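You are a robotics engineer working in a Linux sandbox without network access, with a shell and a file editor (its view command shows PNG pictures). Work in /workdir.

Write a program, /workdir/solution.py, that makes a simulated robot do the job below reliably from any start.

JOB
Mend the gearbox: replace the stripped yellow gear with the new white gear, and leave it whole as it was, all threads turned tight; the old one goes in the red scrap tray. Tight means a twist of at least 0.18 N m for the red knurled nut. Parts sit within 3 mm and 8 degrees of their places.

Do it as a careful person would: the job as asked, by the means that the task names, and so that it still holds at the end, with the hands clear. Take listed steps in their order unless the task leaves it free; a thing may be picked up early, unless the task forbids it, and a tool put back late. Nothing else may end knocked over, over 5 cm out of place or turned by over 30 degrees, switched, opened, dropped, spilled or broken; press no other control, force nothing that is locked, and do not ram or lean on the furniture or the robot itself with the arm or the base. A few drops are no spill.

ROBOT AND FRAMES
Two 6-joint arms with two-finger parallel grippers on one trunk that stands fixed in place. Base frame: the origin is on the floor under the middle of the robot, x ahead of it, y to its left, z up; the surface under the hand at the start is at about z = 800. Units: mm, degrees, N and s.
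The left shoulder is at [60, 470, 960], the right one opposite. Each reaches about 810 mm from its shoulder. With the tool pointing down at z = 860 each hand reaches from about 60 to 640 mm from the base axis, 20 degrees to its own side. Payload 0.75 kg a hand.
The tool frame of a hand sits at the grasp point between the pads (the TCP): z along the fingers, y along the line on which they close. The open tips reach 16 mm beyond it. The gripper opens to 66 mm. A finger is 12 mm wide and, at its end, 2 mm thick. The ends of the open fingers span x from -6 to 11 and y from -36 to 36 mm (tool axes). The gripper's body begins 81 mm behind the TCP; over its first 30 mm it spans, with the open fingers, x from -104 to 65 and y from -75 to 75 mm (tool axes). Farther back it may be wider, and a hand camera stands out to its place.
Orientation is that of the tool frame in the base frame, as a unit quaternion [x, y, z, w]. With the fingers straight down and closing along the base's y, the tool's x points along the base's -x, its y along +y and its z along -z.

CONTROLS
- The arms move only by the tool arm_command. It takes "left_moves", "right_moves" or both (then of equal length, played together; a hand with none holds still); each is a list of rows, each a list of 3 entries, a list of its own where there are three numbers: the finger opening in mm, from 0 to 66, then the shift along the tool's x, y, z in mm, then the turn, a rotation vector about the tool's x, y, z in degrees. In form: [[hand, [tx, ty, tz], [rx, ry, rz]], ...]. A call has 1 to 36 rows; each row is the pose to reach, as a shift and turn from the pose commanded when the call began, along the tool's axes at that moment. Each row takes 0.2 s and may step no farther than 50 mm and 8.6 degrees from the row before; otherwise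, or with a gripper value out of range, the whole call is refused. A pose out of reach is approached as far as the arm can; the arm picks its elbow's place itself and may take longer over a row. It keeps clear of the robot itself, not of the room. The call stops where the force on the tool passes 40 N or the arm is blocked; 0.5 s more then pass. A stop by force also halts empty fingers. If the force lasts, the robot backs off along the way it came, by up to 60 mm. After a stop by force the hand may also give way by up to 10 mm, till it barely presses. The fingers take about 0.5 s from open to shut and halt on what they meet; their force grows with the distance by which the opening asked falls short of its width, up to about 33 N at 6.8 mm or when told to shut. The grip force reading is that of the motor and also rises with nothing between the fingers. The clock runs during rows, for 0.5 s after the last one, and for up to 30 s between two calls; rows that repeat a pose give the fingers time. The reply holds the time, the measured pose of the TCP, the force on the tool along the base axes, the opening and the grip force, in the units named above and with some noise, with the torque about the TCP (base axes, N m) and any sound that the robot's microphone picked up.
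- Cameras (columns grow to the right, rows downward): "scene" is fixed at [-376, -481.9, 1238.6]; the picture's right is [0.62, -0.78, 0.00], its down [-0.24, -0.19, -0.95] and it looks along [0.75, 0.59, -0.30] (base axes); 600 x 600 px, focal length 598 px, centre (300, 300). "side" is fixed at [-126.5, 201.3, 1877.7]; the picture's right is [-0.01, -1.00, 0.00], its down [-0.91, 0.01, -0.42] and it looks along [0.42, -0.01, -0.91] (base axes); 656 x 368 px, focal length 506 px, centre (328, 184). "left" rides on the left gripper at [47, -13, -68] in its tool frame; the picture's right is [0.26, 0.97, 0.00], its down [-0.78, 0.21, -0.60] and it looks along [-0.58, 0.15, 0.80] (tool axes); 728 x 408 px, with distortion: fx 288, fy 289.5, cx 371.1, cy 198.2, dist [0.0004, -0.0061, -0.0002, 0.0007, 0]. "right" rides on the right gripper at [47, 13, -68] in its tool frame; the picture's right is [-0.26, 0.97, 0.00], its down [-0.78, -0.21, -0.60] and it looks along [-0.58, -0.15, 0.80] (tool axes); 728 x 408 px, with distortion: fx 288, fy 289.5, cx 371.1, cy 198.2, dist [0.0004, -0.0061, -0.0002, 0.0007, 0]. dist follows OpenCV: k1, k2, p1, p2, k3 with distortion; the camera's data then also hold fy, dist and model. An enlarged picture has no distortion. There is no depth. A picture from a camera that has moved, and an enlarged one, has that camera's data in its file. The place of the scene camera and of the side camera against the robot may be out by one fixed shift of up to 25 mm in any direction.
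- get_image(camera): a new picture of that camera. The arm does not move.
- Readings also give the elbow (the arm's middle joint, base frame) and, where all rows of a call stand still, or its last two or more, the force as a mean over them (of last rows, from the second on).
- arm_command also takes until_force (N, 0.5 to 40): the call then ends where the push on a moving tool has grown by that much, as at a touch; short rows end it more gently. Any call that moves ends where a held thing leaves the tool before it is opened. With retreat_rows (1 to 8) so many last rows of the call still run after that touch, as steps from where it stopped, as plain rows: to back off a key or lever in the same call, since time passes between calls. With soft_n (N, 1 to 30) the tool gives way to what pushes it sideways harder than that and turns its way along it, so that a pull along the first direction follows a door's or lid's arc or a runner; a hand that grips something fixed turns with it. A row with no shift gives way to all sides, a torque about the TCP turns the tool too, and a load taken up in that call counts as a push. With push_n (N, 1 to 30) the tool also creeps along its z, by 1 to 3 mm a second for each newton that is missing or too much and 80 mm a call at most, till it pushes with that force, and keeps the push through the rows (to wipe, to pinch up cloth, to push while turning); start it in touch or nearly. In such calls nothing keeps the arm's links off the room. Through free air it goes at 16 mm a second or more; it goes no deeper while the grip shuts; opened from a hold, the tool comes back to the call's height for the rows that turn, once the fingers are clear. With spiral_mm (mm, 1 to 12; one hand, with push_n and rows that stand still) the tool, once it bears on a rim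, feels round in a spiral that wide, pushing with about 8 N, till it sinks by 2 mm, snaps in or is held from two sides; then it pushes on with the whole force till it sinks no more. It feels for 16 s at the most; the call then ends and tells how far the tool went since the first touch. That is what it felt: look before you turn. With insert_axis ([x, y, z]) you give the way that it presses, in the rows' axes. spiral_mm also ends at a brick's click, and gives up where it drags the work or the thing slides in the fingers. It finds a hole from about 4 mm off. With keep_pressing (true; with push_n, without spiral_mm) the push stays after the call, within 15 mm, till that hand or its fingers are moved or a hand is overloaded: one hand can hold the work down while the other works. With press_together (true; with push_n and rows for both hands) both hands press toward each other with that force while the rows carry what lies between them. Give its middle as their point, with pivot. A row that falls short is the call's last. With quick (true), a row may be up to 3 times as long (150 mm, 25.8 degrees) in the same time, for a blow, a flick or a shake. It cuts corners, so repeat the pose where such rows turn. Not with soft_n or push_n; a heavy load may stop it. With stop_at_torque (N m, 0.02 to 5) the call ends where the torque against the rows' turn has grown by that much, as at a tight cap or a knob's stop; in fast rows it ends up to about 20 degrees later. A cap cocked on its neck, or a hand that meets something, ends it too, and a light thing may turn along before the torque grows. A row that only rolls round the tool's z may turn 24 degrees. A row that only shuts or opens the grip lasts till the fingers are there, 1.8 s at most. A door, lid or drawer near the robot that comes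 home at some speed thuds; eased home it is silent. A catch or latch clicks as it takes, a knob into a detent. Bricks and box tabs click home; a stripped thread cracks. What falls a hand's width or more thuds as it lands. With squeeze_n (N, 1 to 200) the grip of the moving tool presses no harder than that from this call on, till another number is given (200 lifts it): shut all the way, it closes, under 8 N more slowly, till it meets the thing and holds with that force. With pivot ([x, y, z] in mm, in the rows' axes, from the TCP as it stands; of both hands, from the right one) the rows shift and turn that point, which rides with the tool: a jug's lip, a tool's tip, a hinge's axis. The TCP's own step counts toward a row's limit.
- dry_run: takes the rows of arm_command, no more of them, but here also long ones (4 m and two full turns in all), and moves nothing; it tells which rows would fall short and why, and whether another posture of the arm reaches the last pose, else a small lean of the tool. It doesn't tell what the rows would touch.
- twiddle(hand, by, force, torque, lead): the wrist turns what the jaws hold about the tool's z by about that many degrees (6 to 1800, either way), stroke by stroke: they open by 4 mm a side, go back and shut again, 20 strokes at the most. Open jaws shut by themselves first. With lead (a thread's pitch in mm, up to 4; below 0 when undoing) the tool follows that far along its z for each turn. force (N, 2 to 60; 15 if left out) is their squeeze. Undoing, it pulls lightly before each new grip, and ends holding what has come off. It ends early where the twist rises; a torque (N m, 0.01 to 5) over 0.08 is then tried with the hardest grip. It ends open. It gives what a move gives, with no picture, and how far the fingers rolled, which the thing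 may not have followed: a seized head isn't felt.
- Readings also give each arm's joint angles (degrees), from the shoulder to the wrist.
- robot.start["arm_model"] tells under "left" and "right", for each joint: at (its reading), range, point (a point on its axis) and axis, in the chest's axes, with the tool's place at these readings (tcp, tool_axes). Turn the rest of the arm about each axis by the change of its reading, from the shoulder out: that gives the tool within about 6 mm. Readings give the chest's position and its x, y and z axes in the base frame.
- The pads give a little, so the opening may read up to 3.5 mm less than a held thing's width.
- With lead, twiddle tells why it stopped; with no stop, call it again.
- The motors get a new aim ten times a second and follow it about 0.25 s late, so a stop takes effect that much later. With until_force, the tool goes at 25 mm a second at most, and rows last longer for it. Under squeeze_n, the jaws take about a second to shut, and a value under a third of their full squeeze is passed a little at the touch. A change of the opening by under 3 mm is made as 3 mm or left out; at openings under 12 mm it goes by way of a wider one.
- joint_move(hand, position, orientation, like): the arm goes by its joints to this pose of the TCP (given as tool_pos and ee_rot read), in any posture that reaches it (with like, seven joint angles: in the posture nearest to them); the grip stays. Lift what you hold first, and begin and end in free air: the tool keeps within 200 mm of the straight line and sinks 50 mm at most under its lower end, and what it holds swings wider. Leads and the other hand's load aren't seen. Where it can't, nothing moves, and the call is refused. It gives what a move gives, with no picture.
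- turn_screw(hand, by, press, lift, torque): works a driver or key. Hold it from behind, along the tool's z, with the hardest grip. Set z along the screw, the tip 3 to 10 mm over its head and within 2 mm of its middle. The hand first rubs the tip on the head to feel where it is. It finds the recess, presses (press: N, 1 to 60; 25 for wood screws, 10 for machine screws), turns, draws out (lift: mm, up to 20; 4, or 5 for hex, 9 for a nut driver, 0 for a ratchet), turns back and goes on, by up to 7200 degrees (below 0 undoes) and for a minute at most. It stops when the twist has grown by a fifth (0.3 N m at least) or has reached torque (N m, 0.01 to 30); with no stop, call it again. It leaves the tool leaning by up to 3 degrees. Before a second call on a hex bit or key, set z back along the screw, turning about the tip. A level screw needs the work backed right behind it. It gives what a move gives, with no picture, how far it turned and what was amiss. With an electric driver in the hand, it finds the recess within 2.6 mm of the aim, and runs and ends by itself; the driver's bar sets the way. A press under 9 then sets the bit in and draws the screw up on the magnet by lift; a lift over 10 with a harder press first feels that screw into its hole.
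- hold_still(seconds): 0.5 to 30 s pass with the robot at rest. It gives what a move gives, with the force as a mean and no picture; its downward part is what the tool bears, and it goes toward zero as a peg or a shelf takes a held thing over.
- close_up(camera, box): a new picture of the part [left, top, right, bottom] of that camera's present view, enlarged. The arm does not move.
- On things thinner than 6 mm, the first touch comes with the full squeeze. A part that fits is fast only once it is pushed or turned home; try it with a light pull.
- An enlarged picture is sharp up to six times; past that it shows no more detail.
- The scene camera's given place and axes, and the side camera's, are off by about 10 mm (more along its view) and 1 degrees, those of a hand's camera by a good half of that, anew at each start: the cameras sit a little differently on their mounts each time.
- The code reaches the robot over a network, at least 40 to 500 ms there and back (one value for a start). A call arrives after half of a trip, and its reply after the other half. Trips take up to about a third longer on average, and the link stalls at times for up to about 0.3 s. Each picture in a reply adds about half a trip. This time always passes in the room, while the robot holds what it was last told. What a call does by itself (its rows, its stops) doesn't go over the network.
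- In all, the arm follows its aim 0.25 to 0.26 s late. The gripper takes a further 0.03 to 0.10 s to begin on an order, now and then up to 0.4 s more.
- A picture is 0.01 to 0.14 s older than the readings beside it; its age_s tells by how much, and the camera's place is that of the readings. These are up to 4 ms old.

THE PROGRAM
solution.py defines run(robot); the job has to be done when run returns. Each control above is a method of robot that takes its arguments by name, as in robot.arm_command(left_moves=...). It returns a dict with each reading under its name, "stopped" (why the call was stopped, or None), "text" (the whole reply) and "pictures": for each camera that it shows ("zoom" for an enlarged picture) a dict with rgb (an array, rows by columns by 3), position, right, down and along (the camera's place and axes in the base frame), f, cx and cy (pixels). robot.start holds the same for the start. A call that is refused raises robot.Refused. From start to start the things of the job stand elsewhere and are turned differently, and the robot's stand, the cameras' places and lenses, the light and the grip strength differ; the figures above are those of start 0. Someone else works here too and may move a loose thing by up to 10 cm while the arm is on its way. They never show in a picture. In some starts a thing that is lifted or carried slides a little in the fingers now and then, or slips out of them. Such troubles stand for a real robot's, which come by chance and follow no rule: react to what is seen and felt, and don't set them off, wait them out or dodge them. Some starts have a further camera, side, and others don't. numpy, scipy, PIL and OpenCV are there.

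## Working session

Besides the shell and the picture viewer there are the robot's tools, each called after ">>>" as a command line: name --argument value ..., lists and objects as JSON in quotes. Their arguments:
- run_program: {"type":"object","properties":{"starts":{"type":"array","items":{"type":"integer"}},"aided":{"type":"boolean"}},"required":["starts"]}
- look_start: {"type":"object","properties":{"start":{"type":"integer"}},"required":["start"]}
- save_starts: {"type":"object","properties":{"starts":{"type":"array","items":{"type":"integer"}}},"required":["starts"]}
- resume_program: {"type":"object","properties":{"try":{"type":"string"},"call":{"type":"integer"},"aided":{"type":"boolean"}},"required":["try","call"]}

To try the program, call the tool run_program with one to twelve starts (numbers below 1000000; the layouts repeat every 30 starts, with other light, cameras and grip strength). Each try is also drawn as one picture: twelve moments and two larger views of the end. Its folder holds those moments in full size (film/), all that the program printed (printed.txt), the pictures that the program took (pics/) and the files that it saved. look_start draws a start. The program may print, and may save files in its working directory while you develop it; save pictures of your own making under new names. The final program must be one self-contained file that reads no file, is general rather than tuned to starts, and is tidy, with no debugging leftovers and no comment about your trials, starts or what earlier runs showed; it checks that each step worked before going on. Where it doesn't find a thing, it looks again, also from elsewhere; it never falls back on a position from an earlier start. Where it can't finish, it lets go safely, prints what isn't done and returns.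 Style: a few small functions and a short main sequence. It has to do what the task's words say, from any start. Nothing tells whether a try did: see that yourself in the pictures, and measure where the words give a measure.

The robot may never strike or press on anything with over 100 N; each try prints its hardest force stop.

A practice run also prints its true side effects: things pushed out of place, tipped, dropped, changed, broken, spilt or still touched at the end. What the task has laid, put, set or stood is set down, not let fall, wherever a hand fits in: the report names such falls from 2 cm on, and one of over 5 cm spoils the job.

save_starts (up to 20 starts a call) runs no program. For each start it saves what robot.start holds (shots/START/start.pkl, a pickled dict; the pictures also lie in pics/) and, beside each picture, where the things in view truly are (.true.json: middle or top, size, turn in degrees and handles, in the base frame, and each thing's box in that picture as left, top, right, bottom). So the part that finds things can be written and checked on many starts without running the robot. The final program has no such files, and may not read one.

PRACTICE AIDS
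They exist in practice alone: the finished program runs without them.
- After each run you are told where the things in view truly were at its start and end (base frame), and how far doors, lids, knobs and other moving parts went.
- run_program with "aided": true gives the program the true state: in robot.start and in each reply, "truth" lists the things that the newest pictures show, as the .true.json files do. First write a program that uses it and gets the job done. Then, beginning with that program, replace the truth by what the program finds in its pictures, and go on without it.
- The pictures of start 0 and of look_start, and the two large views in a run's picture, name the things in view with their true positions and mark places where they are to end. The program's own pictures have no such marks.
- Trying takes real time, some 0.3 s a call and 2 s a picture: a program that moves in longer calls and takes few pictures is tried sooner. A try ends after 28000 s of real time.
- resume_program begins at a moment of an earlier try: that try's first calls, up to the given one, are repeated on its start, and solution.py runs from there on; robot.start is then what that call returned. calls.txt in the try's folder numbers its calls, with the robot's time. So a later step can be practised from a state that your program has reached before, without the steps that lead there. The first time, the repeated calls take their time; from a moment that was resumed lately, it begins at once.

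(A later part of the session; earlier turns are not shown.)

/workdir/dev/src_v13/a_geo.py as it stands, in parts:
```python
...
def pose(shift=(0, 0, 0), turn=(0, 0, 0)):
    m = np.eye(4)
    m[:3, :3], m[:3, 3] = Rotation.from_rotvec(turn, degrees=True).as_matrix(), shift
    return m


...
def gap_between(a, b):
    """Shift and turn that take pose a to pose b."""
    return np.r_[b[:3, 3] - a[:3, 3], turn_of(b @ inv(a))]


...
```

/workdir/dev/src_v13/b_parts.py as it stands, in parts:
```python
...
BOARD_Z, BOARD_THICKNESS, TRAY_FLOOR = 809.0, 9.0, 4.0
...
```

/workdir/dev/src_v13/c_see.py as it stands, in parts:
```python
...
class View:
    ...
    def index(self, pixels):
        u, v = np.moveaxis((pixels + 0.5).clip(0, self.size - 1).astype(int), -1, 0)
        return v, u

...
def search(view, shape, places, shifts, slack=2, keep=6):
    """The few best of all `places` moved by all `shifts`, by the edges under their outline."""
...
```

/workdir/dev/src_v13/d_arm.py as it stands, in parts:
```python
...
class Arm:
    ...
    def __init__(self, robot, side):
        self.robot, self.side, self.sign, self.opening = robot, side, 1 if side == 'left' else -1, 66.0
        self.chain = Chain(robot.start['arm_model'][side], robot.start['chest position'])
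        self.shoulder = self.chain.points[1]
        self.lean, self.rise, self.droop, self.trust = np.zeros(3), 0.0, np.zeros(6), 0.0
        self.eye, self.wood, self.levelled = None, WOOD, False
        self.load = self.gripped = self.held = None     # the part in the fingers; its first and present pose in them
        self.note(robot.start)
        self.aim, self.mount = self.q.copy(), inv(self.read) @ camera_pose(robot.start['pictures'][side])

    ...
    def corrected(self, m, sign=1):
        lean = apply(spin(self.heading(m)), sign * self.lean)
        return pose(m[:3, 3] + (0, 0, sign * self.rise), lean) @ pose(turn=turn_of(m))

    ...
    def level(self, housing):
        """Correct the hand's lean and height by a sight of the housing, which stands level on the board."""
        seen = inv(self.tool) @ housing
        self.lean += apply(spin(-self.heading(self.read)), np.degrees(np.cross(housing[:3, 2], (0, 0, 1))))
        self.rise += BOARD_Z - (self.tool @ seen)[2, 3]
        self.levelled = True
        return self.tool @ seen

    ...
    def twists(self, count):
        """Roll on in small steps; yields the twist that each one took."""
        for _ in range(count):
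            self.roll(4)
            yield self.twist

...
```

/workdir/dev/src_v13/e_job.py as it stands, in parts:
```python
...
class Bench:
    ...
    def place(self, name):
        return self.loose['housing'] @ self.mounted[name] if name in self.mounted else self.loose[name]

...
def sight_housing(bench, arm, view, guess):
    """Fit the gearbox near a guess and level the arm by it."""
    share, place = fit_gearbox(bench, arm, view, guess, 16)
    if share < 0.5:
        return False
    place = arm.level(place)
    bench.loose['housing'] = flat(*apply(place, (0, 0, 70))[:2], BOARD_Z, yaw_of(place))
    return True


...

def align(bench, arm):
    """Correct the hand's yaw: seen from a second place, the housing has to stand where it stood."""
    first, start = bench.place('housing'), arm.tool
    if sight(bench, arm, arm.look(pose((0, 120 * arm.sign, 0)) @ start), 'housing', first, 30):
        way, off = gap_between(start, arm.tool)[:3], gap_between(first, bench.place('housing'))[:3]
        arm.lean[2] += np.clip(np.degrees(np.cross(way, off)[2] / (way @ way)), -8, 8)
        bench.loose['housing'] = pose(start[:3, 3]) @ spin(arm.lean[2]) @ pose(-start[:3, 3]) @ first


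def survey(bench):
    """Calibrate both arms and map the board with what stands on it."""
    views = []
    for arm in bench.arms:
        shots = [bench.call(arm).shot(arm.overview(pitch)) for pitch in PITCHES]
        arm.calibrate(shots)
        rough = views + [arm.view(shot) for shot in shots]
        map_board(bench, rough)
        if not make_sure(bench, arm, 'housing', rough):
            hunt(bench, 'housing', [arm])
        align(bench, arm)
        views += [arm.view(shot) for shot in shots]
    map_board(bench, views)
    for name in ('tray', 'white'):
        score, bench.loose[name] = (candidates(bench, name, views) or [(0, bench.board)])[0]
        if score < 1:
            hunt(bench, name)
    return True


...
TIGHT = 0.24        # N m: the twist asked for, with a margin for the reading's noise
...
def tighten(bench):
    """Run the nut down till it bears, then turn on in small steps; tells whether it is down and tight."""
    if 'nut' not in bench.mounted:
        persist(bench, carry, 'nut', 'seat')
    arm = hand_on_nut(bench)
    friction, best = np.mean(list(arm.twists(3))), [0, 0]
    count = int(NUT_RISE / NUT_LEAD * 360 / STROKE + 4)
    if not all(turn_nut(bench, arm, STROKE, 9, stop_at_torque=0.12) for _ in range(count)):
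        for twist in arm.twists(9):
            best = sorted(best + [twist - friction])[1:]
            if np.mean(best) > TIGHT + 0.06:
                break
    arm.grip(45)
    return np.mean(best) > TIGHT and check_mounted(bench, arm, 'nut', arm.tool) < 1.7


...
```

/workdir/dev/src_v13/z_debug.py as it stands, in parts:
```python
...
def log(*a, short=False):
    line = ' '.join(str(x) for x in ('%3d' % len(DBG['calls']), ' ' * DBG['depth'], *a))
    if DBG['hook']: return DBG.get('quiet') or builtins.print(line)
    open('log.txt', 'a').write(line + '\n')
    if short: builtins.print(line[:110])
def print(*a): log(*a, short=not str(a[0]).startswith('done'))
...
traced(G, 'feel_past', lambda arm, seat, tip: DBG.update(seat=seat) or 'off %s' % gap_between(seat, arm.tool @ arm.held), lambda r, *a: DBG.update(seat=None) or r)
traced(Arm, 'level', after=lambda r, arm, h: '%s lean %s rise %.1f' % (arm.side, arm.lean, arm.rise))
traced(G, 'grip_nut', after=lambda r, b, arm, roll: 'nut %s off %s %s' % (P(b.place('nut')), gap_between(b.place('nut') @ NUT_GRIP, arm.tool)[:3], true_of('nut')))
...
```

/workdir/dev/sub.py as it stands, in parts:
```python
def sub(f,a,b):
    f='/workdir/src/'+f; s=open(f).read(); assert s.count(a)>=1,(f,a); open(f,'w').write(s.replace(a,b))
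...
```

```bash
cd /workdir && cat > dev/tw.py <<'E'
import glob,re,sys,numpy as np
R=[]
for f in sorted(glob.glob('runs/0[2-9]*/log.txt')):
    if int(f[5:8])<int(sys.argv[1]): continue
    s=open(f).read()
    if 'tighten ->' not in s: continue
    u=s[s.index(' unscrew'):s.index('done: undo')]; t=s[s.index(' tighten \n'):]
    tw=np.array(re.findall(r'twist (\S+) j5',t),float); box=lambda t:np.array(re.findall(r'box \S+ \((\S+) (\S+) \S+ y(\S+)',t),float)
    B,U=box(t),box(u); st=int(re.search(r'start(\d+)',f)[1])
    R.append((abs(B[-1,2]-B[0,2]),'%s L%d fr %.2f net %s turn %.1f shift %.0f | undo turn %.1f shift %.0f'%(f[5:-8],st%30,tw[:3].mean(),(tw[3:]-tw[:3].mean()).round(2),B[-1,2]-B[0,2],np.linalg.norm(B[-1,:2]-B[0,:2]),U[-1,2]-U[0,2],np.linalg.norm(U[-1,:2]-U[0,:2])),len(tw)-3))
R.sort(reverse=True)
for r in R[:14]: print(r[1])
print(len(R),'steps',np.bincount([r[2] for r in R]))
for r in sorted(R,key=lambda r:-r[2])[:8]: print(r[1])
E
python3 dev/tw.py 24
```

```text
032_start211 L1 fr 0.11 net [0.23 0.31 0.33] turn -10.1 shift 14 | undo turn 0.0 shift 1
025_start50 L20 fr 0.07 net [0.27 0.27 0.28 0.11 0.06 0.26 0.24 0.32 0.38] turn -9.4 shift 12 | undo turn -0.8 shift 2
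031_start181 L1 fr 0.05 net [0.24 0.32 0.35] turn -6.8 shift 11 | undo turn 0.0 shift 2
025_start20 L20 fr 0.06 net [0.16 0.12 0.13 0.23 0.28 0.36] turn -5.1 shift 7 | undo turn -0.7 shift 1
029_start165 L15 fr 0.08 net [0.12 0.22 0.27 0.34] turn -3.1 shift 5 | undo turn 0.1 shift 2
030_start200 L20 fr 0.11 net [0.25 0.24 0.31 0.36] turn 2.5 shift 4 | undo turn 0.0 shift 1
029_start143 L23 fr 0.08 net [0.17 0.04 0.14 0.24 0.29 0.25 0.42] turn -2.4 shift 4 | undo turn -0.1 shift 1
032_start213 L3 fr 0.06 net [0.22 0.24 0.35 0.4 ] turn 2.1 shift 4 | undo turn 0.0 shift 2
029_start144 L24 fr 0.05 net [0.2  0.26 0.29 0.39] turn 1.4 shift 3 | undo turn 0.1 shift 1
027_start99 L9 fr 0.08 net [0.05 0.2  0.25 0.28 0.34] turn 1.3 shift 2 | undo turn 0.1 shift 1
030_start204 L24 fr 0.04 net [0.26 0.31 0.39] turn -1.2 shift 1 | undo turn -0.1 shift 0
030_start193 L13 fr 0.05 net [0.22 0.23 0.31 0.4 ] turn -1.1 shift 1 | undo turn 0.1 shift 2
032_start228 L18 fr 0.11 net [0.26 0.31 0.36] turn -1.0 shift 2 | undo turn -0.7 shift 1
026_start55 L25 fr 0.08 net [ 0.04  0.04 -0.03  0.    0.03  0.01 -0.01  0.01  0.01  0.02  0.    0.
  0.02  0.02 -0.02  0.    0.02  0.    0.02  0.01 -0.02 -0.01 -0.02  0.02
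  0.03  0.    0.   -0.02  0.    0.05  0.02 -0.04  0.01] turn -1.0 shift 1 | undo turn -0.1 shift 1
88 steps [ 0  0  9 22 19  8  6 13  5  5  0  0  0  0  0  0  0  0  0  0  0  0  0  0
  0  0  0  0  0  0  0  0  0  1]
026_start55 L25 fr 0.08 net [ 0.04  0.04 -0.03  0.    0.03  0.01 -0.01  0.01  0.01  0.02  0.    0.
  0.02  0.02 -0.02  0.    0.02  0.    0.02  0.01 -0.02 -0.01 -0.02  0.02
  0.03  0.    0.   -0.02  0.    0.05  0.02 -0.04  0.01] turn -1.0 shift 1 | undo turn -0.1 shift 1
025_start50 L20 fr 0.07 net [0.27 0.27 0.28 0.11 0.06 0.26 0.24 0.32 0.38] turn -9.4 shift 12 | undo turn -0.8 shift 2
030_start195 L15 fr 0.07 net [0.18 0.24 0.24 0.16 0.14 0.24 0.22 0.31 0.4 ] turn -0.8 shift 1 | undo turn 0.2 shift 1
024_start24 L24 fr 0.07 net [0.19 0.25 0.25 0.23 0.2  0.15 0.22 0.26 0.34] turn -0.4 shift 3 | undo turn 0.2 shift 3
031_start226 L16 fr 0.08 net [0.2  0.23 0.29 0.25 0.11 0.12 0.2  0.27 0.31] turn -0.3 shift 0 | undo turn 0.0 shift 1
027_start109 L19 fr 0.09 net [0.19 0.2  0.26 0.25 0.19 0.18 0.08 0.22 0.33] turn -0.1 shift 1 | undo turn -0.4 shift 0
026_start76 L16 fr 0.08 net [0.25 0.3  0.25 0.2  0.1  0.19 0.26 0.33] turn -0.5 shift 1 | undo turn -0.1 shift 2
024_start4 L4 fr 0.08 net [0.15 0.18 0.13 0.19 0.27 0.26 0.34 0.39] turn -0.4 shift 4 | undo turn -0.1 shift 1
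```

```bash
cd /workdir && python3 - <<'E'
import sys; sys.path.insert(0,'dev')
from sub import *
sub('d_arm.py',"self.lean, self.rise, self.droop, self.trust = np.zeros(3), 0.0, np.zeros(6), 0.0","self.lean, self.shift, self.droop, self.trust = np.zeros(3), np.zeros(3), np.zeros(6), 0.0")
sub('d_arm.py',"pose(m[:3, 3] + (0, 0, sign * self.rise), lean)","pose(m[:3, 3] + sign * self.shift, lean)")
sub('d_arm.py',"self.rise += BOARD_Z","self.shift[2] += BOARD_Z")
sub('z_debug.py',"arm.rise","arm.shift[2]")
sub('e_job.py',"""    if share < 0.5:
        return False""","""    if share < 0.55:
        return False""")
sub('e_job.py',"""    views = []
    for arm in bench.arms:
""","""    views, housing = [], None
    for arm in bench.arms:
""")
sub('e_job.py',"""        align(bench, arm)
        views +=""","""        align(bench, arm)
        if views:       # both arms are to see the housing in the same place
            arm.shift[:2] = gap_between(bench.place('housing'), housing)[:2].clip(-25, 25)
        housing = bench.loose['housing'] = pose(arm.shift * [1, 1, 0]) @ bench.place('housing')
        views +=""")
sub('e_job.py',"""        for twist in arm.twists(9):
            best = sorted(best + [twist - friction])[1:]
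            if np.mean(best) > TIGHT + 0.06:
""","""        for k, twist in enumerate(arm.twists(9)):
            best = sorted(best + [twist - friction])[1:]
            if np.mean(best) > TIGHT + 0.008 * (9 - k):     # the margin shrinks, lest the housing be turned along
""")
E
sed -n '/^def survey/,/^    return True/p' src/e_job.py; sh mk.sh
```

```text
def survey(bench):
    """Calibrate both arms and map the board with what stands on it."""
    views, housing = [], None
    for arm in bench.arms:
        shots = [bench.call(arm).shot(arm.overview(pitch)) for pitch in PITCHES]
        arm.calibrate(shots)
        rough = views + [arm.view(shot) for shot in shots]
        map_board(bench, rough)
        if not make_sure(bench, arm, 'housing', rough):
            hunt(bench, 'housing', [arm])
        align(bench, arm)
        if views:       # both arms are to see the housing in the same place
            arm.shift[:2] = gap_between(bench.place('housing'), housing)[:2].clip(-25, 25)
        housing = bench.loose['housing'] = pose(arm.shift * [1, 1, 0]) @ bench.place('housing')
        views += [arm.view(shot) for shot in shots]
    map_board(bench, views)
    for name in ('tray', 'white'):
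        score, bench.loose[name] = (candidates(bench, name, views) or [(0, bench.board)])[0]
        if score < 1:
            hunt(bench, name)
    return True
1391 solution.py
```

>>> run_program --starts '[241,247,257,260,244,253,262,263,264,265,266,269]'

```text
start 241: the program ran to its end; ended at 882 s after 351 calls; force stops 0; side effects: none; picture: runs/033_start241/film.png
truly, at the start (base frame, mm): gearbox housing middle [398.0, 47.0, 854.0], turned -85.0 degrees; black gear middle [395.0, 77.0, 853.0], turned -85.0 degrees; white gear middle [433.0, 236.0, 818.0], turned 9.0 degrees; blue gear middle [401.0, 17.0, 871.0], turned -85.0 degrees; bridge bar middle [398.0, 47.0, 886.0], turned -85.0 degrees; red knurled nut middle [398.0, 47.0, 898.0], turned -85.0 degrees; stripped yellow gear middle [398.0, 47.0, 862.0], turned -85.0 degrees; scrap top [403.0, -142.0, 813.0], turned -91.0 degrees; red scrap tray middle [403.0, -142.0, 820.0], turned -91.0 degrees; plywood work board middle [387.0, 99.0, 804.0], turned -91.0 degrees; super glue tube middle [599.0, -198.0, 805.0], turned 118.0 degrees; black cross connector middle [628.0, -62.0, 810.0], turned -74.0 degrees; super glue tube cap middle [626.0, -184.0, 806.0], turned 118.0 degrees; blue motor shaft middle [640.0, 214.0, 835.0], turned to 0.0 degrees (shut 0.0, open 360.0); blue turntable motor middle [657.0, 228.0, 817.0], turned 38.0 degrees; pencil middle [625.0, -325.0, 804.0], turned -76.0 degrees
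truly, at the end (base frame, mm): gearbox housing middle [399.0, 46.0, 854.0], turned -85.0 degrees; black gear middle [396.0, 76.0, 853.0], turned -85.0 degrees; white gear middle [399.0, 46.0, 862.0], turned 125.0 degrees; blue gear middle [401.0, 16.0, 871.0], turned -85.0 degrees; bridge bar middle [398.0, 46.0, 886.0], turned -85.0 degrees; red knurled nut middle [399.0, 46.0, 898.0], turned -161.0 degrees; stripped yellow gear middle [407.0, -141.0, 822.0], turned -78.0 degrees; scrap top [403.0, -142.0, 813.0], turned -91.0 degrees; gearbox leaflet middle [391.0, 638.0, 933.0], turned -93.0 degrees; red scrap tray middle [403.0, -142.0, 820.0], turned -91.0 degrees; plywood work board middle [388.0, 98.0, 804.0], turned -91.0 degrees
truly, parts that move: blue motor shaft turns from 0 (shut) to 360 (open) degrees: 0 at the start, 0 to 0 on the way, 0 at the end
351  calls 351 pictures 100 real 1400 s cpu 151

start 247: the program ran to its end; ended at 929 s after 365 calls; force stops 0; side effects: none; picture: runs/033_start247/film.png
truly, at the start (base frame, mm): gearbox housing middle [333.0, -7.0, 854.0], turned -101.0 degrees; black gear middle [339.0, 23.0, 853.0], turned -101.0 degrees; white gear middle [252.0, 159.0, 818.0], turned -112.0 degrees; blue gear middle [328.0, -36.0, 871.0], turned -101.0 degrees; bridge bar middle [333.0, -7.0, 886.0], turned -101.0 degrees; red knurled nut middle [333.0, -7.0, 898.0], turned -101.0 degrees; stripped yellow gear middle [333.0, -7.0, 862.0], turned -101.0 degrees; scrap top [339.0, -186.0, 813.0], turned -90.0 degrees; red scrap tray middle [339.0, -186.0, 820.0], turned -90.0 degrees; plywood work board middle [320.0, 54.0, 804.0], turned -90.0 degrees; blue motor shaft middle [590.0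, 164.0, 835.0], turned to 0.0 degrees (shut 0.0, open 360.0); super glue tube middle [549.0, -248.0, 805.0], turned 118.0 degrees; black cross connector middle [578.0, -112.0, 810.0], turned -74.0 degrees; blue turntable motor middle [607.0, 178.0, 817.0], turned 38.0 degrees; super glue tube cap middle [576.0, -234.0, 806.0], turned 118.0 degrees; cardboard disc middle [649.0, 51.0, 804.0], turned -90.0 degrees
truly, at the end (base frame, mm): gearbox housing middle [334.0, -6.0, 854.0], turned -101.0 degrees; black gear middle [340.0, 23.0, 853.0], turned -101.0 degrees; white gear middle [334.0, -6.0, 862.0], turned 108.0 degrees; blue gear middle [328.0, -36.0, 871.0], turned -101.0 degrees; bridge bar middle [333.0, -6.0, 886.0], turned -102.0 degrees; red knurled nut middle [334.0, -6.0, 898.0], turned -133.0 degrees; stripped yellow gear middle [343.0, -186.0, 822.0], turned -134.0 degrees; scrap top [339.0, -186.0, 813.0], turned -90.0 degrees; gearbox leaflet middle [336.0, 596.0, 933.0], turned -86.0 degrees; red scrap tray middle [339.0, -186.0, 820.0], turned -90.0 degrees; big cardboard offcut middle [545.0, 369.0, 802.0], turned -88.0 degrees; small cardboard offcut middle [542.0, -509.0, 802.0], turned 1.0 degrees
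truly, parts that move: blue motor shaft turns from 0 (shut) to 360 (open) degrees: 0 at the start, 0 to 0 on the way, 0 at the end; right turn button turns from 0 (shut) to 90 (open) degrees: -0 at the start, -0 to -0 on the way, -0 at the end
365  calls 365 pictures 100 real 1449 s cpu 149

start 257: the program ran to its end; ended at 979 s after 377 calls; force stops 0; side effects: none; picture: runs/033_start257/film.png
truly, at the start (base frame, mm): gearbox housing middle [366.0, -18.0, 854.0], turned -94.0 degrees; black gear middle [369.0, 12.0, 853.0], turned -94.0 degrees; white gear middle [316.0, 169.0, 818.0], turned -86.0 degrees; blue gear middle [364.0, -48.0, 871.0], turned -94.0 degrees; bridge bar middle [366.0, -18.0, 886.0], turned -94.0 degrees; red knurled nut middle [366.0, -18.0, 898.0], turned -94.0 degrees; stripped yellow gear middle [366.0, -18.0, 862.0], turned -94.0 degrees; scrap top [348.0, -258.0, 813.0], turned -92.0 degrees; red scrap tray middle [348.0, -258.0, 820.0], turned -92.0 degrees; plywood work board middle [335.0, -18.0, 804.0], turned -92.0 degrees; blue motor shaft middle [590.0, 164.0, 835.0], turned to 0.0 degrees (shut 0.0, open 360.0); super glue tube middle [549.0, -248.0, 805.0], turned 118.0 degrees; blue turntable motor middle [607.0, 178.0, 817.0], turned 38.0 degrees; black cross connector middle [578.0, -112.0, 810.0], turned -74.0 degrees; super glue tube cap middle [576.0, -234.0, 806.0], turned 118.0 degrees; cardboard disc middle [649.0, 51.0, 804.0], turned -90.0 degrees
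truly, at the end (base frame, mm): gearbox housing middle [366.0, -17.0, 854.0], turned -94.0 degrees; black gear middle [368.0, 12.0, 853.0], turned -94.0 degrees; white gear middle [366.0, -18.0, 862.0], turned 116.0 degrees; blue gear middle [364.0, -47.0, 871.0], turned -95.0 degrees; bridge bar middle [366.0, -17.0, 886.0], turned -94.0 degrees; red knurled nut middle [366.0, -17.0, 898.0], turned -114.0 degrees; stripped yellow gear middle [352.0, -258.0, 822.0], turned -140.0 degrees; scrap top [348.0, -258.0, 813.0], turned -92.0 degrees; gearbox leaflet middle [349.0, 570.0, 933.0], turned -90.0 degrees; red scrap tray middle [348.0, -258.0, 820.0], turned -92.0 degrees; big cardboard offcut middle [545.0, 369.0, 802.0], turned -88.0 degrees; small cardboard offcut middle [542.0, -509.0, 802.0], turned 1.0 degrees
truly, parts that move: blue motor shaft turns from 0 (shut) to 360 (open) degrees: 0 at the start, 0 to 0 on the way, 0 at the end
377  calls 377 pictures 100 real 1507 s cpu 149

start 260: the program ran to its end; ended at 1058 s after 353 calls; force stops 0; side effects: none; picture: runs/033_start260/film.png
truly, at the start (base frame, mm): gearbox housing middle [391.0, 4.0, 854.0], turned -95.0 degrees; black gear middle [394.0, 33.0, 853.0], turned -95.0 degrees; white gear middle [415.0, 146.0, 818.0], turned -98.0 degrees; blue gear middle [389.0, -26.0, 871.0], turned -95.0 degrees; bridge bar middle [391.0, 4.0, 886.0], turned -95.0 degrees; red knurled nut middle [391.0, 4.0, 898.0], turned -95.0 degrees; stripped yellow gear middle [391.0, 4.0, 862.0], turned -95.0 degrees; scrap top [404.0, -190.0, 813.0], turned -89.0 degrees; red scrap tray middle [404.0, -190.0, 820.0], turned -89.0 degrees; plywood work board middle [380.0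, 49.0, 804.0], turned -89.0 degrees; super glue tube middle [599.0, -248.0, 805.0], turned 118.0 degrees; black cross connector middle [628.0, -112.0, 810.0], turned -74.0 degrees; blue motor shaft middle [640.0, 164.0, 835.0], turned to 0.0 degrees (shut 0.0, open 360.0); super glue tube cap middle [626.0, -234.0, 806.0], turned 118.0 degrees; blue turntable motor middle [657.0, 178.0, 817.0], turned 38.0 degrees; big cardboard offcut middle [595.0, 369.0, 802.0], turned -88.0 degrees
truly, at the end (base frame, mm): gearbox housing middle [388.0, 2.0, 854.0], turned -93.0 degrees; black gear middle [389.0, 32.0, 853.0], turned -93.0 degrees; white gear middle [415.0, 146.0, 818.0], turned -98.0 degrees; blue gear middle [387.0, -28.0, 871.0], turned -89.0 degrees; bridge bar middle [298.0, 12.0, 813.0], turned -88.0 degrees; red knurled nut middle [322.0, -302.0, 808.0], turned -75.0 degrees; stripped yellow gear middle [388.0, 2.0, 862.0], turned -92.0 degrees; scrap top [404.0, -190.0, 813.0], turned -89.0 degrees; gearbox leaflet middle [390.0, 602.0, 933.0], turned -88.0 degrees; red scrap tray middle [404.0, -190.0, 820.0], turned -89.0 degrees
truly, parts that move: blue motor shaft turns from 0 (shut) to 360 (open) degrees: 0 at the start, 0 to 0 on the way, 0 at the end; top drawer unit drawer slides from 0 (shut) to 455 (open) mm: 0 at the start, 0 to 0 on the way, 0 at the end
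111   STOPPED stopped in row 1 (right hand): the held thing left the tool; the commanded pose is now the measu
111   MISSING nut [('send', 565), ('command', 558)]
124   MISSING nut [('take', 1034), ('reach_round', 1024)]
164   STOPPED stopped in row 7 (left hand): the held thing left the tool; the commanded pose is now the measur
164   MISSING bar [('send', 565), ('command', 558)]
167   MISSING housing [('check_mounted', 1001), ('check_housing', 990)]
236   MISSING housing [('check_mounted', 1001), ('check_housing', 990)]
260   MISSING housing [('check_mounted', 1001), ('check_housing', 990)]
351  stopped: the housing cannot be found. Not done: put the bar aside; put the blue gear aside; scrap the yel
353  calls 353 pictures 114 real 1445 s cpu 270

start 244: the program ran to its end; ended at 962 s after 375 calls; force stops 0; side effects: none; picture: runs/033_start244/film.png
truly, at the start (base frame, mm): gearbox housing middle [465.0, -139.0, 854.0], turned -91.0 degrees; black gear middle [466.0, -109.0, 853.0], turned -91.0 degrees; white gear middle [432.0, 29.0, 818.0], turned -15.0 degrees; blue gear middle [465.0, -169.0, 871.0], turned -91.0 degrees; bridge bar middle [465.0, -139.0, 886.0], turned -91.0 degrees; red knurled nut middle [465.0, -139.0, 898.0], turned -91.0 degrees; stripped yellow gear middle [465.0, -139.0, 862.0], turned -91.0 degrees; scrap top [452.0, -357.0, 813.0], turned -88.0 degrees; plywood work board middle [426.0, -118.0, 804.0], turned -88.0 degrees; red scrap tray middle [452.0, -357.0, 820.0], turned -88.0 degrees
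truly, at the end (base frame, mm): gearbox housing middle [466.0, -138.0, 854.0], turned -91.0 degrees; black gear middle [467.0, -108.0, 853.0], turned -91.0 degrees; white gear middle [466.0, -138.0, 862.0], turned 36.0 degrees; blue gear middle [465.0, -169.0, 871.0], turned -70.0 degrees; bridge bar middle [466.0, -139.0, 886.0], turned -91.0 degrees; red knurled nut middle [466.0, -138.0, 898.0], turned -46.0 degrees; stripped yellow gear middle [458.0, -358.0, 822.0], turned -163.0 degrees; scrap top [452.0, -357.0, 813.0], turned -88.0 degrees; gearbox leaflet middle [428.0, 504.0, 933.0], turned -93.0 degrees; red scrap tray middle [452.0, -357.0, 820.0], turned -88.0 degrees
truly, parts that move: blue motor shaft turns from 0 (shut) to 360 (open) degrees: 0 at the start, 0 to 0 on the way, 0 at the end
164   STOPPED stopped in row 15 (right hand): the held thing left the tool; the commanded pose is now the meas
164   MISSING yellow [('send', 565), ('command', 558)]
375  calls 375 pictures 103 real 1513 s cpu 148

start 253: the program ran to its end; ended at 1145 s after 392 calls; force stops 0; side effects: none; picture: runs/033_start253/film.png
truly, at the start (base frame, mm): gearbox housing middle [372.0, 151.0, 854.0], turned -81.0 degrees; black gear middle [367.0, 181.0, 853.0], turned -81.0 degrees; white gear middle [275.0, 154.0, 818.0], turned -125.0 degrees; blue gear middle [377.0, 121.0, 871.0], turned -81.0 degrees; bridge bar middle [372.0, 151.0, 886.0], turned -81.0 degrees; red knurled nut middle [372.0, 151.0, 898.0], turned -81.0 degrees; stripped yellow gear middle [372.0, 151.0, 862.0], turned -81.0 degrees; scrap top [362.0, -80.0, 813.0], turned -89.0 degrees; red scrap tray middle [362.0, -80.0, 820.0], turned -89.0 degrees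; plywood work board middle [337.0, 159.0, 804.0], turned -89.0 degrees; blue motor shaft middle [590.0, 264.0, 835.0], turned to 0.0 degrees (shut 0.0, open 360.0); blue turntable motor middle [607.0, 277.0, 817.0], turned 38.0 degrees; big cardboard offcut middle [545.0, 469.0, 802.0], turned -88.0 degrees; cardboard disc middle [649.0, 151.0, 804.0], turned -90.0 degrees; super glue tube middle [549.0, -148.0, 805.0], turned 118.0 degrees; black cross connector middle [578.0, -12.0, 810.0], turned -74.0 degrees
truly, at the end (base frame, mm): gearbox housing middle [373.0, 150.0, 854.0], turned -81.0 degrees; black gear middle [368.0, 180.0, 853.0], turned -81.0 degrees; white gear middle [373.0, 150.0, 862.0], turned 129.0 degrees; blue gear middle [377.0, 120.0, 871.0], turned -51.0 degrees; bridge bar middle [373.0, 150.0, 886.0], turned -81.0 degrees; red knurled nut middle [373.0, 150.0, 898.0], turned -155.0 degrees; stripped yellow gear middle [362.0, -83.0, 822.0], turned -16.0 degrees; scrap top [362.0, -80.0, 813.0], turned -89.0 degrees; plywood work board middle [338.0, 159.0, 804.0], turned -89.0 degrees; gearbox leaflet middle [343.0, 707.0, 933.0], turned -91.0 degrees; small cardboard offcut middle [541.0, -409.0, 802.0], turned 1.0 degrees; big cardboard offcut middle [545.0, 469.0, 802.0], turned -88.0 degrees
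truly, parts that move: blue motor shaft turns from 0 (shut) to 360 (open) degrees: 0 at the start, 0 to 0 on the way, 0 at the end; right turn button turns from 0 (shut) to 90 (open) degrees: -0 at the start, -0 to -0 on the way, -0 at the end; left turn button turns from 0 (shut) to 90 (open) degrees: 0 at the start, 0 to 0 on the way, 0 at the end
160   MISSING None [('set_down', 1066), ('holding_pose', 1050)]
241   MISSING None [('take', 1034), ('reach_round', 1026)]
392  calls 392 pictures 113 real 1653 s cpu 174

start 262: the program ran to its end; ended at 1055 s after 388 calls; force stops 0; side effects: none; picture: runs/033_start262/film.png
truly, at the start (base frame, mm): gearbox housing middle [343.0, -88.0, 854.0], turned -78.0 degrees; black gear middle [337.0, -59.0, 853.0], turned -78.0 degrees; white gear middle [302.0, 179.0, 818.0], turned -39.0 degrees; blue gear middle [349.0, -117.0, 871.0], turned -78.0 degrees; bridge bar middle [343.0, -88.0, 886.0], turned -78.0 degrees; red knurled nut middle [343.0, -88.0, 898.0], turned -78.0 degrees; stripped yellow gear middle [343.0, -88.0, 862.0], turned -78.0 degrees; scrap top [469.0, -94.0, 813.0], turned 91.0 degrees; red scrap tray middle [469.0, -94.0, 820.0], turned 91.0 degrees; plywood work board middle [374.0, -29.0, 804.0], turned -89.0 degrees; super glue tube middle [599.0, -298.0, 805.0], turned 118.0 degrees; super glue tube cap middle [626.0, -284.0, 806.0], turned 118.0 degrees; black cross connector middle [628.0, -162.0, 810.0], turned -74.0 degrees; pencil middle [625.0, -425.0, 804.0], turned -76.0 degrees; blue motor shaft middle [640.0, 114.0, 835.0], turned to 0.0 degrees (shut 0.0, open 360.0)
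truly, at the end (base frame, mm): gearbox housing middle [342.0, -89.0, 854.0], turned -79.0 degrees; black gear middle [336.0, -59.0, 853.0], turned -79.0 degrees; white gear middle [342.0, -89.0, 862.0], turned 126.0 degrees; blue gear middle [348.0, -118.0, 871.0], turned -78.0 degrees; bridge bar middle [343.0, -88.0, 886.0], turned -79.0 degrees; red knurled nut middle [342.0, -89.0, 898.0], turned 73.0 degrees; stripped yellow gear middle [471.0, -92.0, 822.0], turned -133.0 degrees; scrap top [468.0, -94.0, 813.0], turned 91.0 degrees; gearbox leaflet middle [383.0, 523.0, 933.0], turned -88.0 degrees
truly, parts that move: blue motor shaft turns from 0 (shut) to 360 (open) degrees: 0 at the start, 0 to 0 on the way, 0 at the end
129   STOPPED stopped in row 9 (right hand): the held thing left the tool; the commanded pose is now the measu
129   MISSING blue [('send', 565), ('command', 558)]
253   STOPPED stopped in row 11 (right hand): the held thing left the tool; the commanded pose is now the meas
253   MISSING bar [('send', 565), ('command', 558)]
388  calls 388 pictures 106 real 1582 s cpu 168

start 263: the program ran to its end; ended at 881 s after 360 calls; force stops 0; side effects: none; picture: runs/033_start263/film.png
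truly, at the start (base frame, mm): gearbox housing middle [342.0, 62.0, 854.0], turned -96.0 degrees; black gear middle [345.0, 92.0, 853.0], turned -96.0 degrees; white gear middle [249.0, 270.0, 818.0], turned 1.0 degrees; blue gear middle [339.0, 33.0, 871.0], turned -96.0 degrees; bridge bar middle [342.0, 62.0, 886.0], turned -96.0 degrees; red knurled nut middle [342.0, 62.0, 898.0], turned -96.0 degrees; stripped yellow gear middle [342.0, 62.0, 862.0], turned -96.0 degrees; scrap top [345.0, -157.0, 813.0], turned -89.0 degrees; red scrap tray middle [345.0, -157.0, 820.0], turned -89.0 degrees; plywood work board middle [321.0, 83.0, 804.0], turned -89.0 degrees; black cross connector middle [578.0, -62.0, 810.0], turned -74.0 degrees; super glue tube middle [549.0, -198.0, 805.0], turned 118.0 degrees; super glue tube cap middle [576.0, -184.0, 806.0], turned 118.0 degrees; blue motor shaft middle [590.0, 214.0, 835.0], turned to 0.0 degrees (shut 0.0, open 360.0); blue turntable motor middle [607.0, 228.0, 817.0], turned 38.0 degrees; cardboard disc middle [649.0, 101.0, 804.0], turned -90.0 degrees
truly, at the end (base frame, mm): gearbox housing middle [341.0, 62.0, 854.0], turned -97.0 degrees; black gear middle [344.0, 92.0, 853.0], turned -97.0 degrees; white gear middle [341.0, 62.0, 862.0], turned 173.0 degrees; blue gear middle [337.0, 33.0, 871.0], turned -97.0 degrees; bridge bar middle [340.0, 62.0, 886.0], turned -97.0 degrees; red knurled nut middle [341.0, 62.0, 898.0], turned 114.0 degrees; stripped yellow gear middle [358.0, -160.0, 822.0], turned -77.0 degrees; scrap top [345.0, -157.0, 813.0], turned -89.0 degrees; gearbox leaflet middle [322.0, 613.0, 933.0], turned -88.0 degrees; red scrap tray middle [345.0, -157.0, 820.0], turned -89.0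 degrees; small cardboard offcut middle [542.0, -459.0, 802.0], turned 1.0 degrees; big cardboard offcut middle [545.0, 419.0, 802.0], turned -88.0 degrees; plywood work board middle [321.0, 83.0, 804.0], turned -89.0 degrees
truly, parts that move: blue motor shaft turns from 0 (shut) to 360 (open) degrees: 0 at the start, 0 to 0 on the way, 0 at the end
360  calls 360 pictures 100 real 1419 s cpu 149

start 264: the program ran to its end; ended at 894 s after 383 calls; force stops 0; side effects: none; picture: runs/033_start264/film.png
truly, at the start (base frame, mm): gearbox housing middle [390.0, -93.0, 854.0], turned -90.0 degrees; black gear middle [390.0, -63.0, 853.0], turned -90.0 degrees; white gear middle [416.0, 199.0, 818.0], turned -178.0 degrees; blue gear middle [390.0, -123.0, 871.0], turned -90.0 degrees; bridge bar middle [390.0, -93.0, 886.0], turned -90.0 degrees; red knurled nut middle [390.0, -93.0, 898.0], turned -90.0 degrees; stripped yellow gear middle [390.0, -93.0, 862.0], turned -90.0 degrees; scrap top [442.0, -245.0, 813.0], turned -91.0 degrees; red scrap tray middle [442.0, -245.0, 820.0], turned -91.0 degrees; plywood work board middle [428.0, -4.0, 804.0], turned -91.0 degrees; super glue tube middle [649.0, -248.0, 805.0], turned 118.0 degrees; super glue tube cap middle [676.0, -234.0, 806.0], turned 118.0 degrees; black cross connector middle [678.0, -112.0, 810.0], turned -74.0 degrees; pencil middle [675.0, -375.0, 804.0], turned -76.0 degrees
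truly, at the end (base frame, mm): gearbox housing middle [387.0, -93.0, 854.0], turned -89.0 degrees; black gear middle [387.0, -63.0, 853.0], turned -89.0 degrees; white gear middle [387.0, -93.0, 862.0], turned -178.0 degrees; blue gear middle [388.0, -123.0, 871.0], turned -88.0 degrees; bridge bar middle [388.0, -92.0, 886.0], turned -89.0 degrees; red knurled nut middle [387.0, -93.0, 898.0], turned -88.0 degrees; stripped yellow gear middle [445.0, -242.0, 822.0], turned -136.0 degrees; scrap top [442.0, -245.0, 813.0], turned -91.0 degrees; gearbox leaflet middle [433.0, 601.0, 933.0], turned -90.0 degrees; red scrap tray middle [442.0, -245.0, 820.0], turned -91.0 degrees
truly, parts that move: blue motor shaft turns from 0 (shut) to 360 (open) degrees: 0 at the start, 0 to 0 on the way, 0 at the end
383  calls 383 pictures 108 real 1487 s cpu 206

start 265: the program ran to its end; ended at 907 s after 388 calls; force stops 0; side effects: none; picture: runs/033_start265/film.png
truly, at the start (base frame, mm): gearbox housing middle [367.0, -2.0, 854.0], turned -108.0 degrees; black gear middle [377.0, 27.0, 853.0], turned -108.0 degrees; white gear middle [380.0, 232.0, 818.0], turned -86.0 degrees; blue gear middle [358.0, -30.0, 871.0], turned -108.0 degrees; bridge bar middle [367.0, -2.0, 886.0], turned -108.0 degrees; red knurled nut middle [367.0, -2.0, 898.0], turned -108.0 degrees; stripped yellow gear middle [367.0, -2.0, 862.0], turned -108.0 degrees; scrap top [411.0, -230.0, 813.0], turned -88.0 degrees; red scrap tray middle [411.0, -230.0, 820.0], turned -88.0 degrees; plywood work board middle [384.0, 9.0, 804.0], turned -88.0 degrees; black cross connector middle [628.0, -162.0, 810.0], turned -74.0 degrees; super glue tube middle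 [599.0, -298.0, 805.0], turned 118.0 degrees; blue motor shaft middle [640.0, 114.0, 835.0], turned to 0.0 degrees (shut 0.0, open 360.0); super glue tube cap middle [626.0, -284.0, 806.0], turned 118.0 degrees; big cardboard offcut middle [595.0, 319.0, 802.0], turned -88.0 degrees; blue turntable motor middle [657.0, 127.0, 817.0], turned 38.0 degrees
truly, at the end (base frame, mm): gearbox housing middle [369.0, -4.0, 854.0], turned -111.0 degrees; black gear middle [379.0, 24.0, 853.0], turned -111.0 degrees; white gear middle [368.0, -4.0, 862.0], turned 70.0 degrees; blue gear middle [358.0, -32.0, 871.0], turned -110.0 degrees; bridge bar middle [368.0, -5.0, 886.0], turned -110.0 degrees; red knurled nut middle [369.0, -4.0, 898.0], turned -110.0 degrees; stripped yellow gear middle [411.0, -229.0, 822.0], turned -130.0 degrees; scrap top [411.0, -230.0, 813.0], turned -88.0 degrees; gearbox leaflet middle [392.0, 545.0, 933.0], turned -89.0 degrees; red scrap tray middle [411.0, -230.0, 820.0], turned -88.0 degrees
truly, parts that move: blue motor shaft turns from 0 (shut) to 360 (open) degrees: 0 at the start, 0 to 0 on the way, 0 at the end; right turn button turns from 0 (shut) to 90 (open) degrees: -0 at the start, -0 to -0 on the way, -0 at the end
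388  calls 388 pictures 100 real 1416 s cpu 149

start 266: the program ran to its end; ended at 891 s after 355 calls; force stops 0; side effects: none; picture: runs/033_start266/film.png
truly, at the start (base frame, mm): gearbox housing middle [361.0, 52.0, 854.0], turned -88.0 degrees; black gear middle [359.0, 82.0, 853.0], turned -88.0 degrees; white gear middle [347.0, 204.0, 818.0], turned -152.0 degrees; blue gear middle [362.0, 22.0, 871.0], turned -88.0 degrees; bridge bar middle [361.0, 52.0, 886.0], turned -88.0 degrees; red knurled nut middle [361.0, 52.0, 898.0], turned -88.0 degrees; stripped yellow gear middle [361.0, 52.0, 862.0], turned -88.0 degrees; scrap top [348.0, -194.0, 813.0], turned -89.0 degrees; red scrap tray middle [348.0, -194.0, 820.0], turned -89.0 degrees; plywood work board middle [324.0, 46.0, 804.0], turned -89.0 degrees; blue motor shaft middle [590.0, 164.0, 835.0], turned to 0.0 degrees (shut 0.0, open 360.0); blue turntable motor middle [607.0, 178.0, 817.0], turned 38.0 degrees; black cross connector middle [578.0, -112.0, 810.0], turned -74.0 degrees; super glue tube middle [549.0, -248.0, 805.0], turned 118.0 degrees; big cardboard offcut middle [545.0, 369.0, 802.0], turned -88.0 degrees; super glue tube cap middle [576.0, -234.0, 806.0], turned 118.0 degrees
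truly, at the end (base frame, mm): gearbox housing middle [357.0, 51.0, 854.0], turned -90.0 degrees; black gear middle [357.0, 81.0, 853.0], turned -90.0 degrees; white gear middle [357.0, 51.0, 862.0], turned -30.0 degrees; blue gear middle [357.0, 21.0, 871.0], turned -90.0 degrees; bridge bar middle [357.0, 51.0, 886.0], turned -90.0 degrees; red knurled nut middle [357.0, 51.0, 898.0], turned -151.0 degrees; stripped yellow gear middle [350.0, -196.0, 822.0], turned -73.0 degrees; scrap top [348.0, -194.0, 813.0], turned -89.0 degrees; gearbox leaflet middle [332.0, 580.0, 933.0], turned -92.0 degrees; red scrap tray middle [348.0, -194.0, 820.0], turned -89.0 degrees; big cardboard offcut middle [545.0, 369.0, 802.0], turned -88.0 degrees; small cardboard offcut middle [542.0, -509.0, 802.0], turned 1.0 degrees
truly, parts that move: blue motor shaft turns from 0 (shut) to 360 (open) degrees: 0 at the start, 0 to 0 on the way, 0 at the end
355  calls 355 pictures 100 real 1442 s cpu 153

start 269: the program ran to its end; ended at 922 s after 371 calls; force stops 0; side effects: none; picture: runs/033_start269/film.png
truly, at the start (base frame, mm): gearbox housing middle [317.0, -34.0, 854.0], turned -92.0 degrees; black gear middle [319.0, -4.0, 853.0], turned -92.0 degrees; white gear middle [423.0, 11.0, 818.0], turned -90.0 degrees; blue gear middle [316.0, -64.0, 871.0], turned -92.0 degrees; bridge bar middle [317.0, -34.0, 886.0], turned -92.0 degrees; red knurled nut middle [317.0, -34.0, 898.0], turned -92.0 degrees; stripped yellow gear middle [317.0, -34.0, 862.0], turned -92.0 degrees; scrap top [358.0, -206.0, 813.0], turned -90.0 degrees; red scrap tray middle [358.0, -206.0, 820.0], turned -90.0 degrees; super glue tube middle [549.0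, -248.0, 805.0], turned 118.0 degrees; plywood work board middle [338.0, 34.0, 804.0], turned -90.0 degrees; super glue tube cap middle [576.0, -234.0, 806.0], turned 118.0 degrees; black cross connector middle [578.0, -112.0, 810.0], turned -74.0 degrees; pencil middle [575.0, -375.0, 804.0], turned -76.0 degrees; middle black plastic scrap middle [685.0, -238.0, 801.0], turned -115.0 degrees; small cardboard offcut middle [541.0, -509.0, 802.0], turned 1.0 degrees
truly, at the end (base frame, mm): gearbox housing middle [316.0, -33.0, 854.0], turned -92.0 degrees; black gear middle [317.0, -3.0, 853.0], turned -92.0 degrees; white gear middle [316.0, -33.0, 862.0], turned -121.0 degrees; blue gear middle [315.0, -63.0, 871.0], turned -89.0 degrees; bridge bar middle [316.0, -33.0, 886.0], turned -92.0 degrees; red knurled nut middle [316.0, -33.0, 898.0], turned -138.0 degrees; stripped yellow gear middle [355.0, -202.0, 822.0], turned -138.0 degrees; scrap top [354.0, -202.0, 813.0], turned -91.0 degrees; gearbox leaflet middle [340.0, 592.0, 933.0], turned -87.0 degrees; red scrap tray middle [354.0, -202.0, 820.0], turned -91.0 degrees; big cardboard offcut middle [545.0, 369.0, 802.0], turned -88.0 degrees; small cardboard offcut middle [541.0, -509.0, 802.0], turned 1.0 degrees
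truly, parts that move: blue motor shaft turns from 0 (shut) to 360 (open) degrees: 0 at the start, 0 to 0 on the way, 0 at the end
371  calls 371 pictures 100 real 1475 s cpu 147
```

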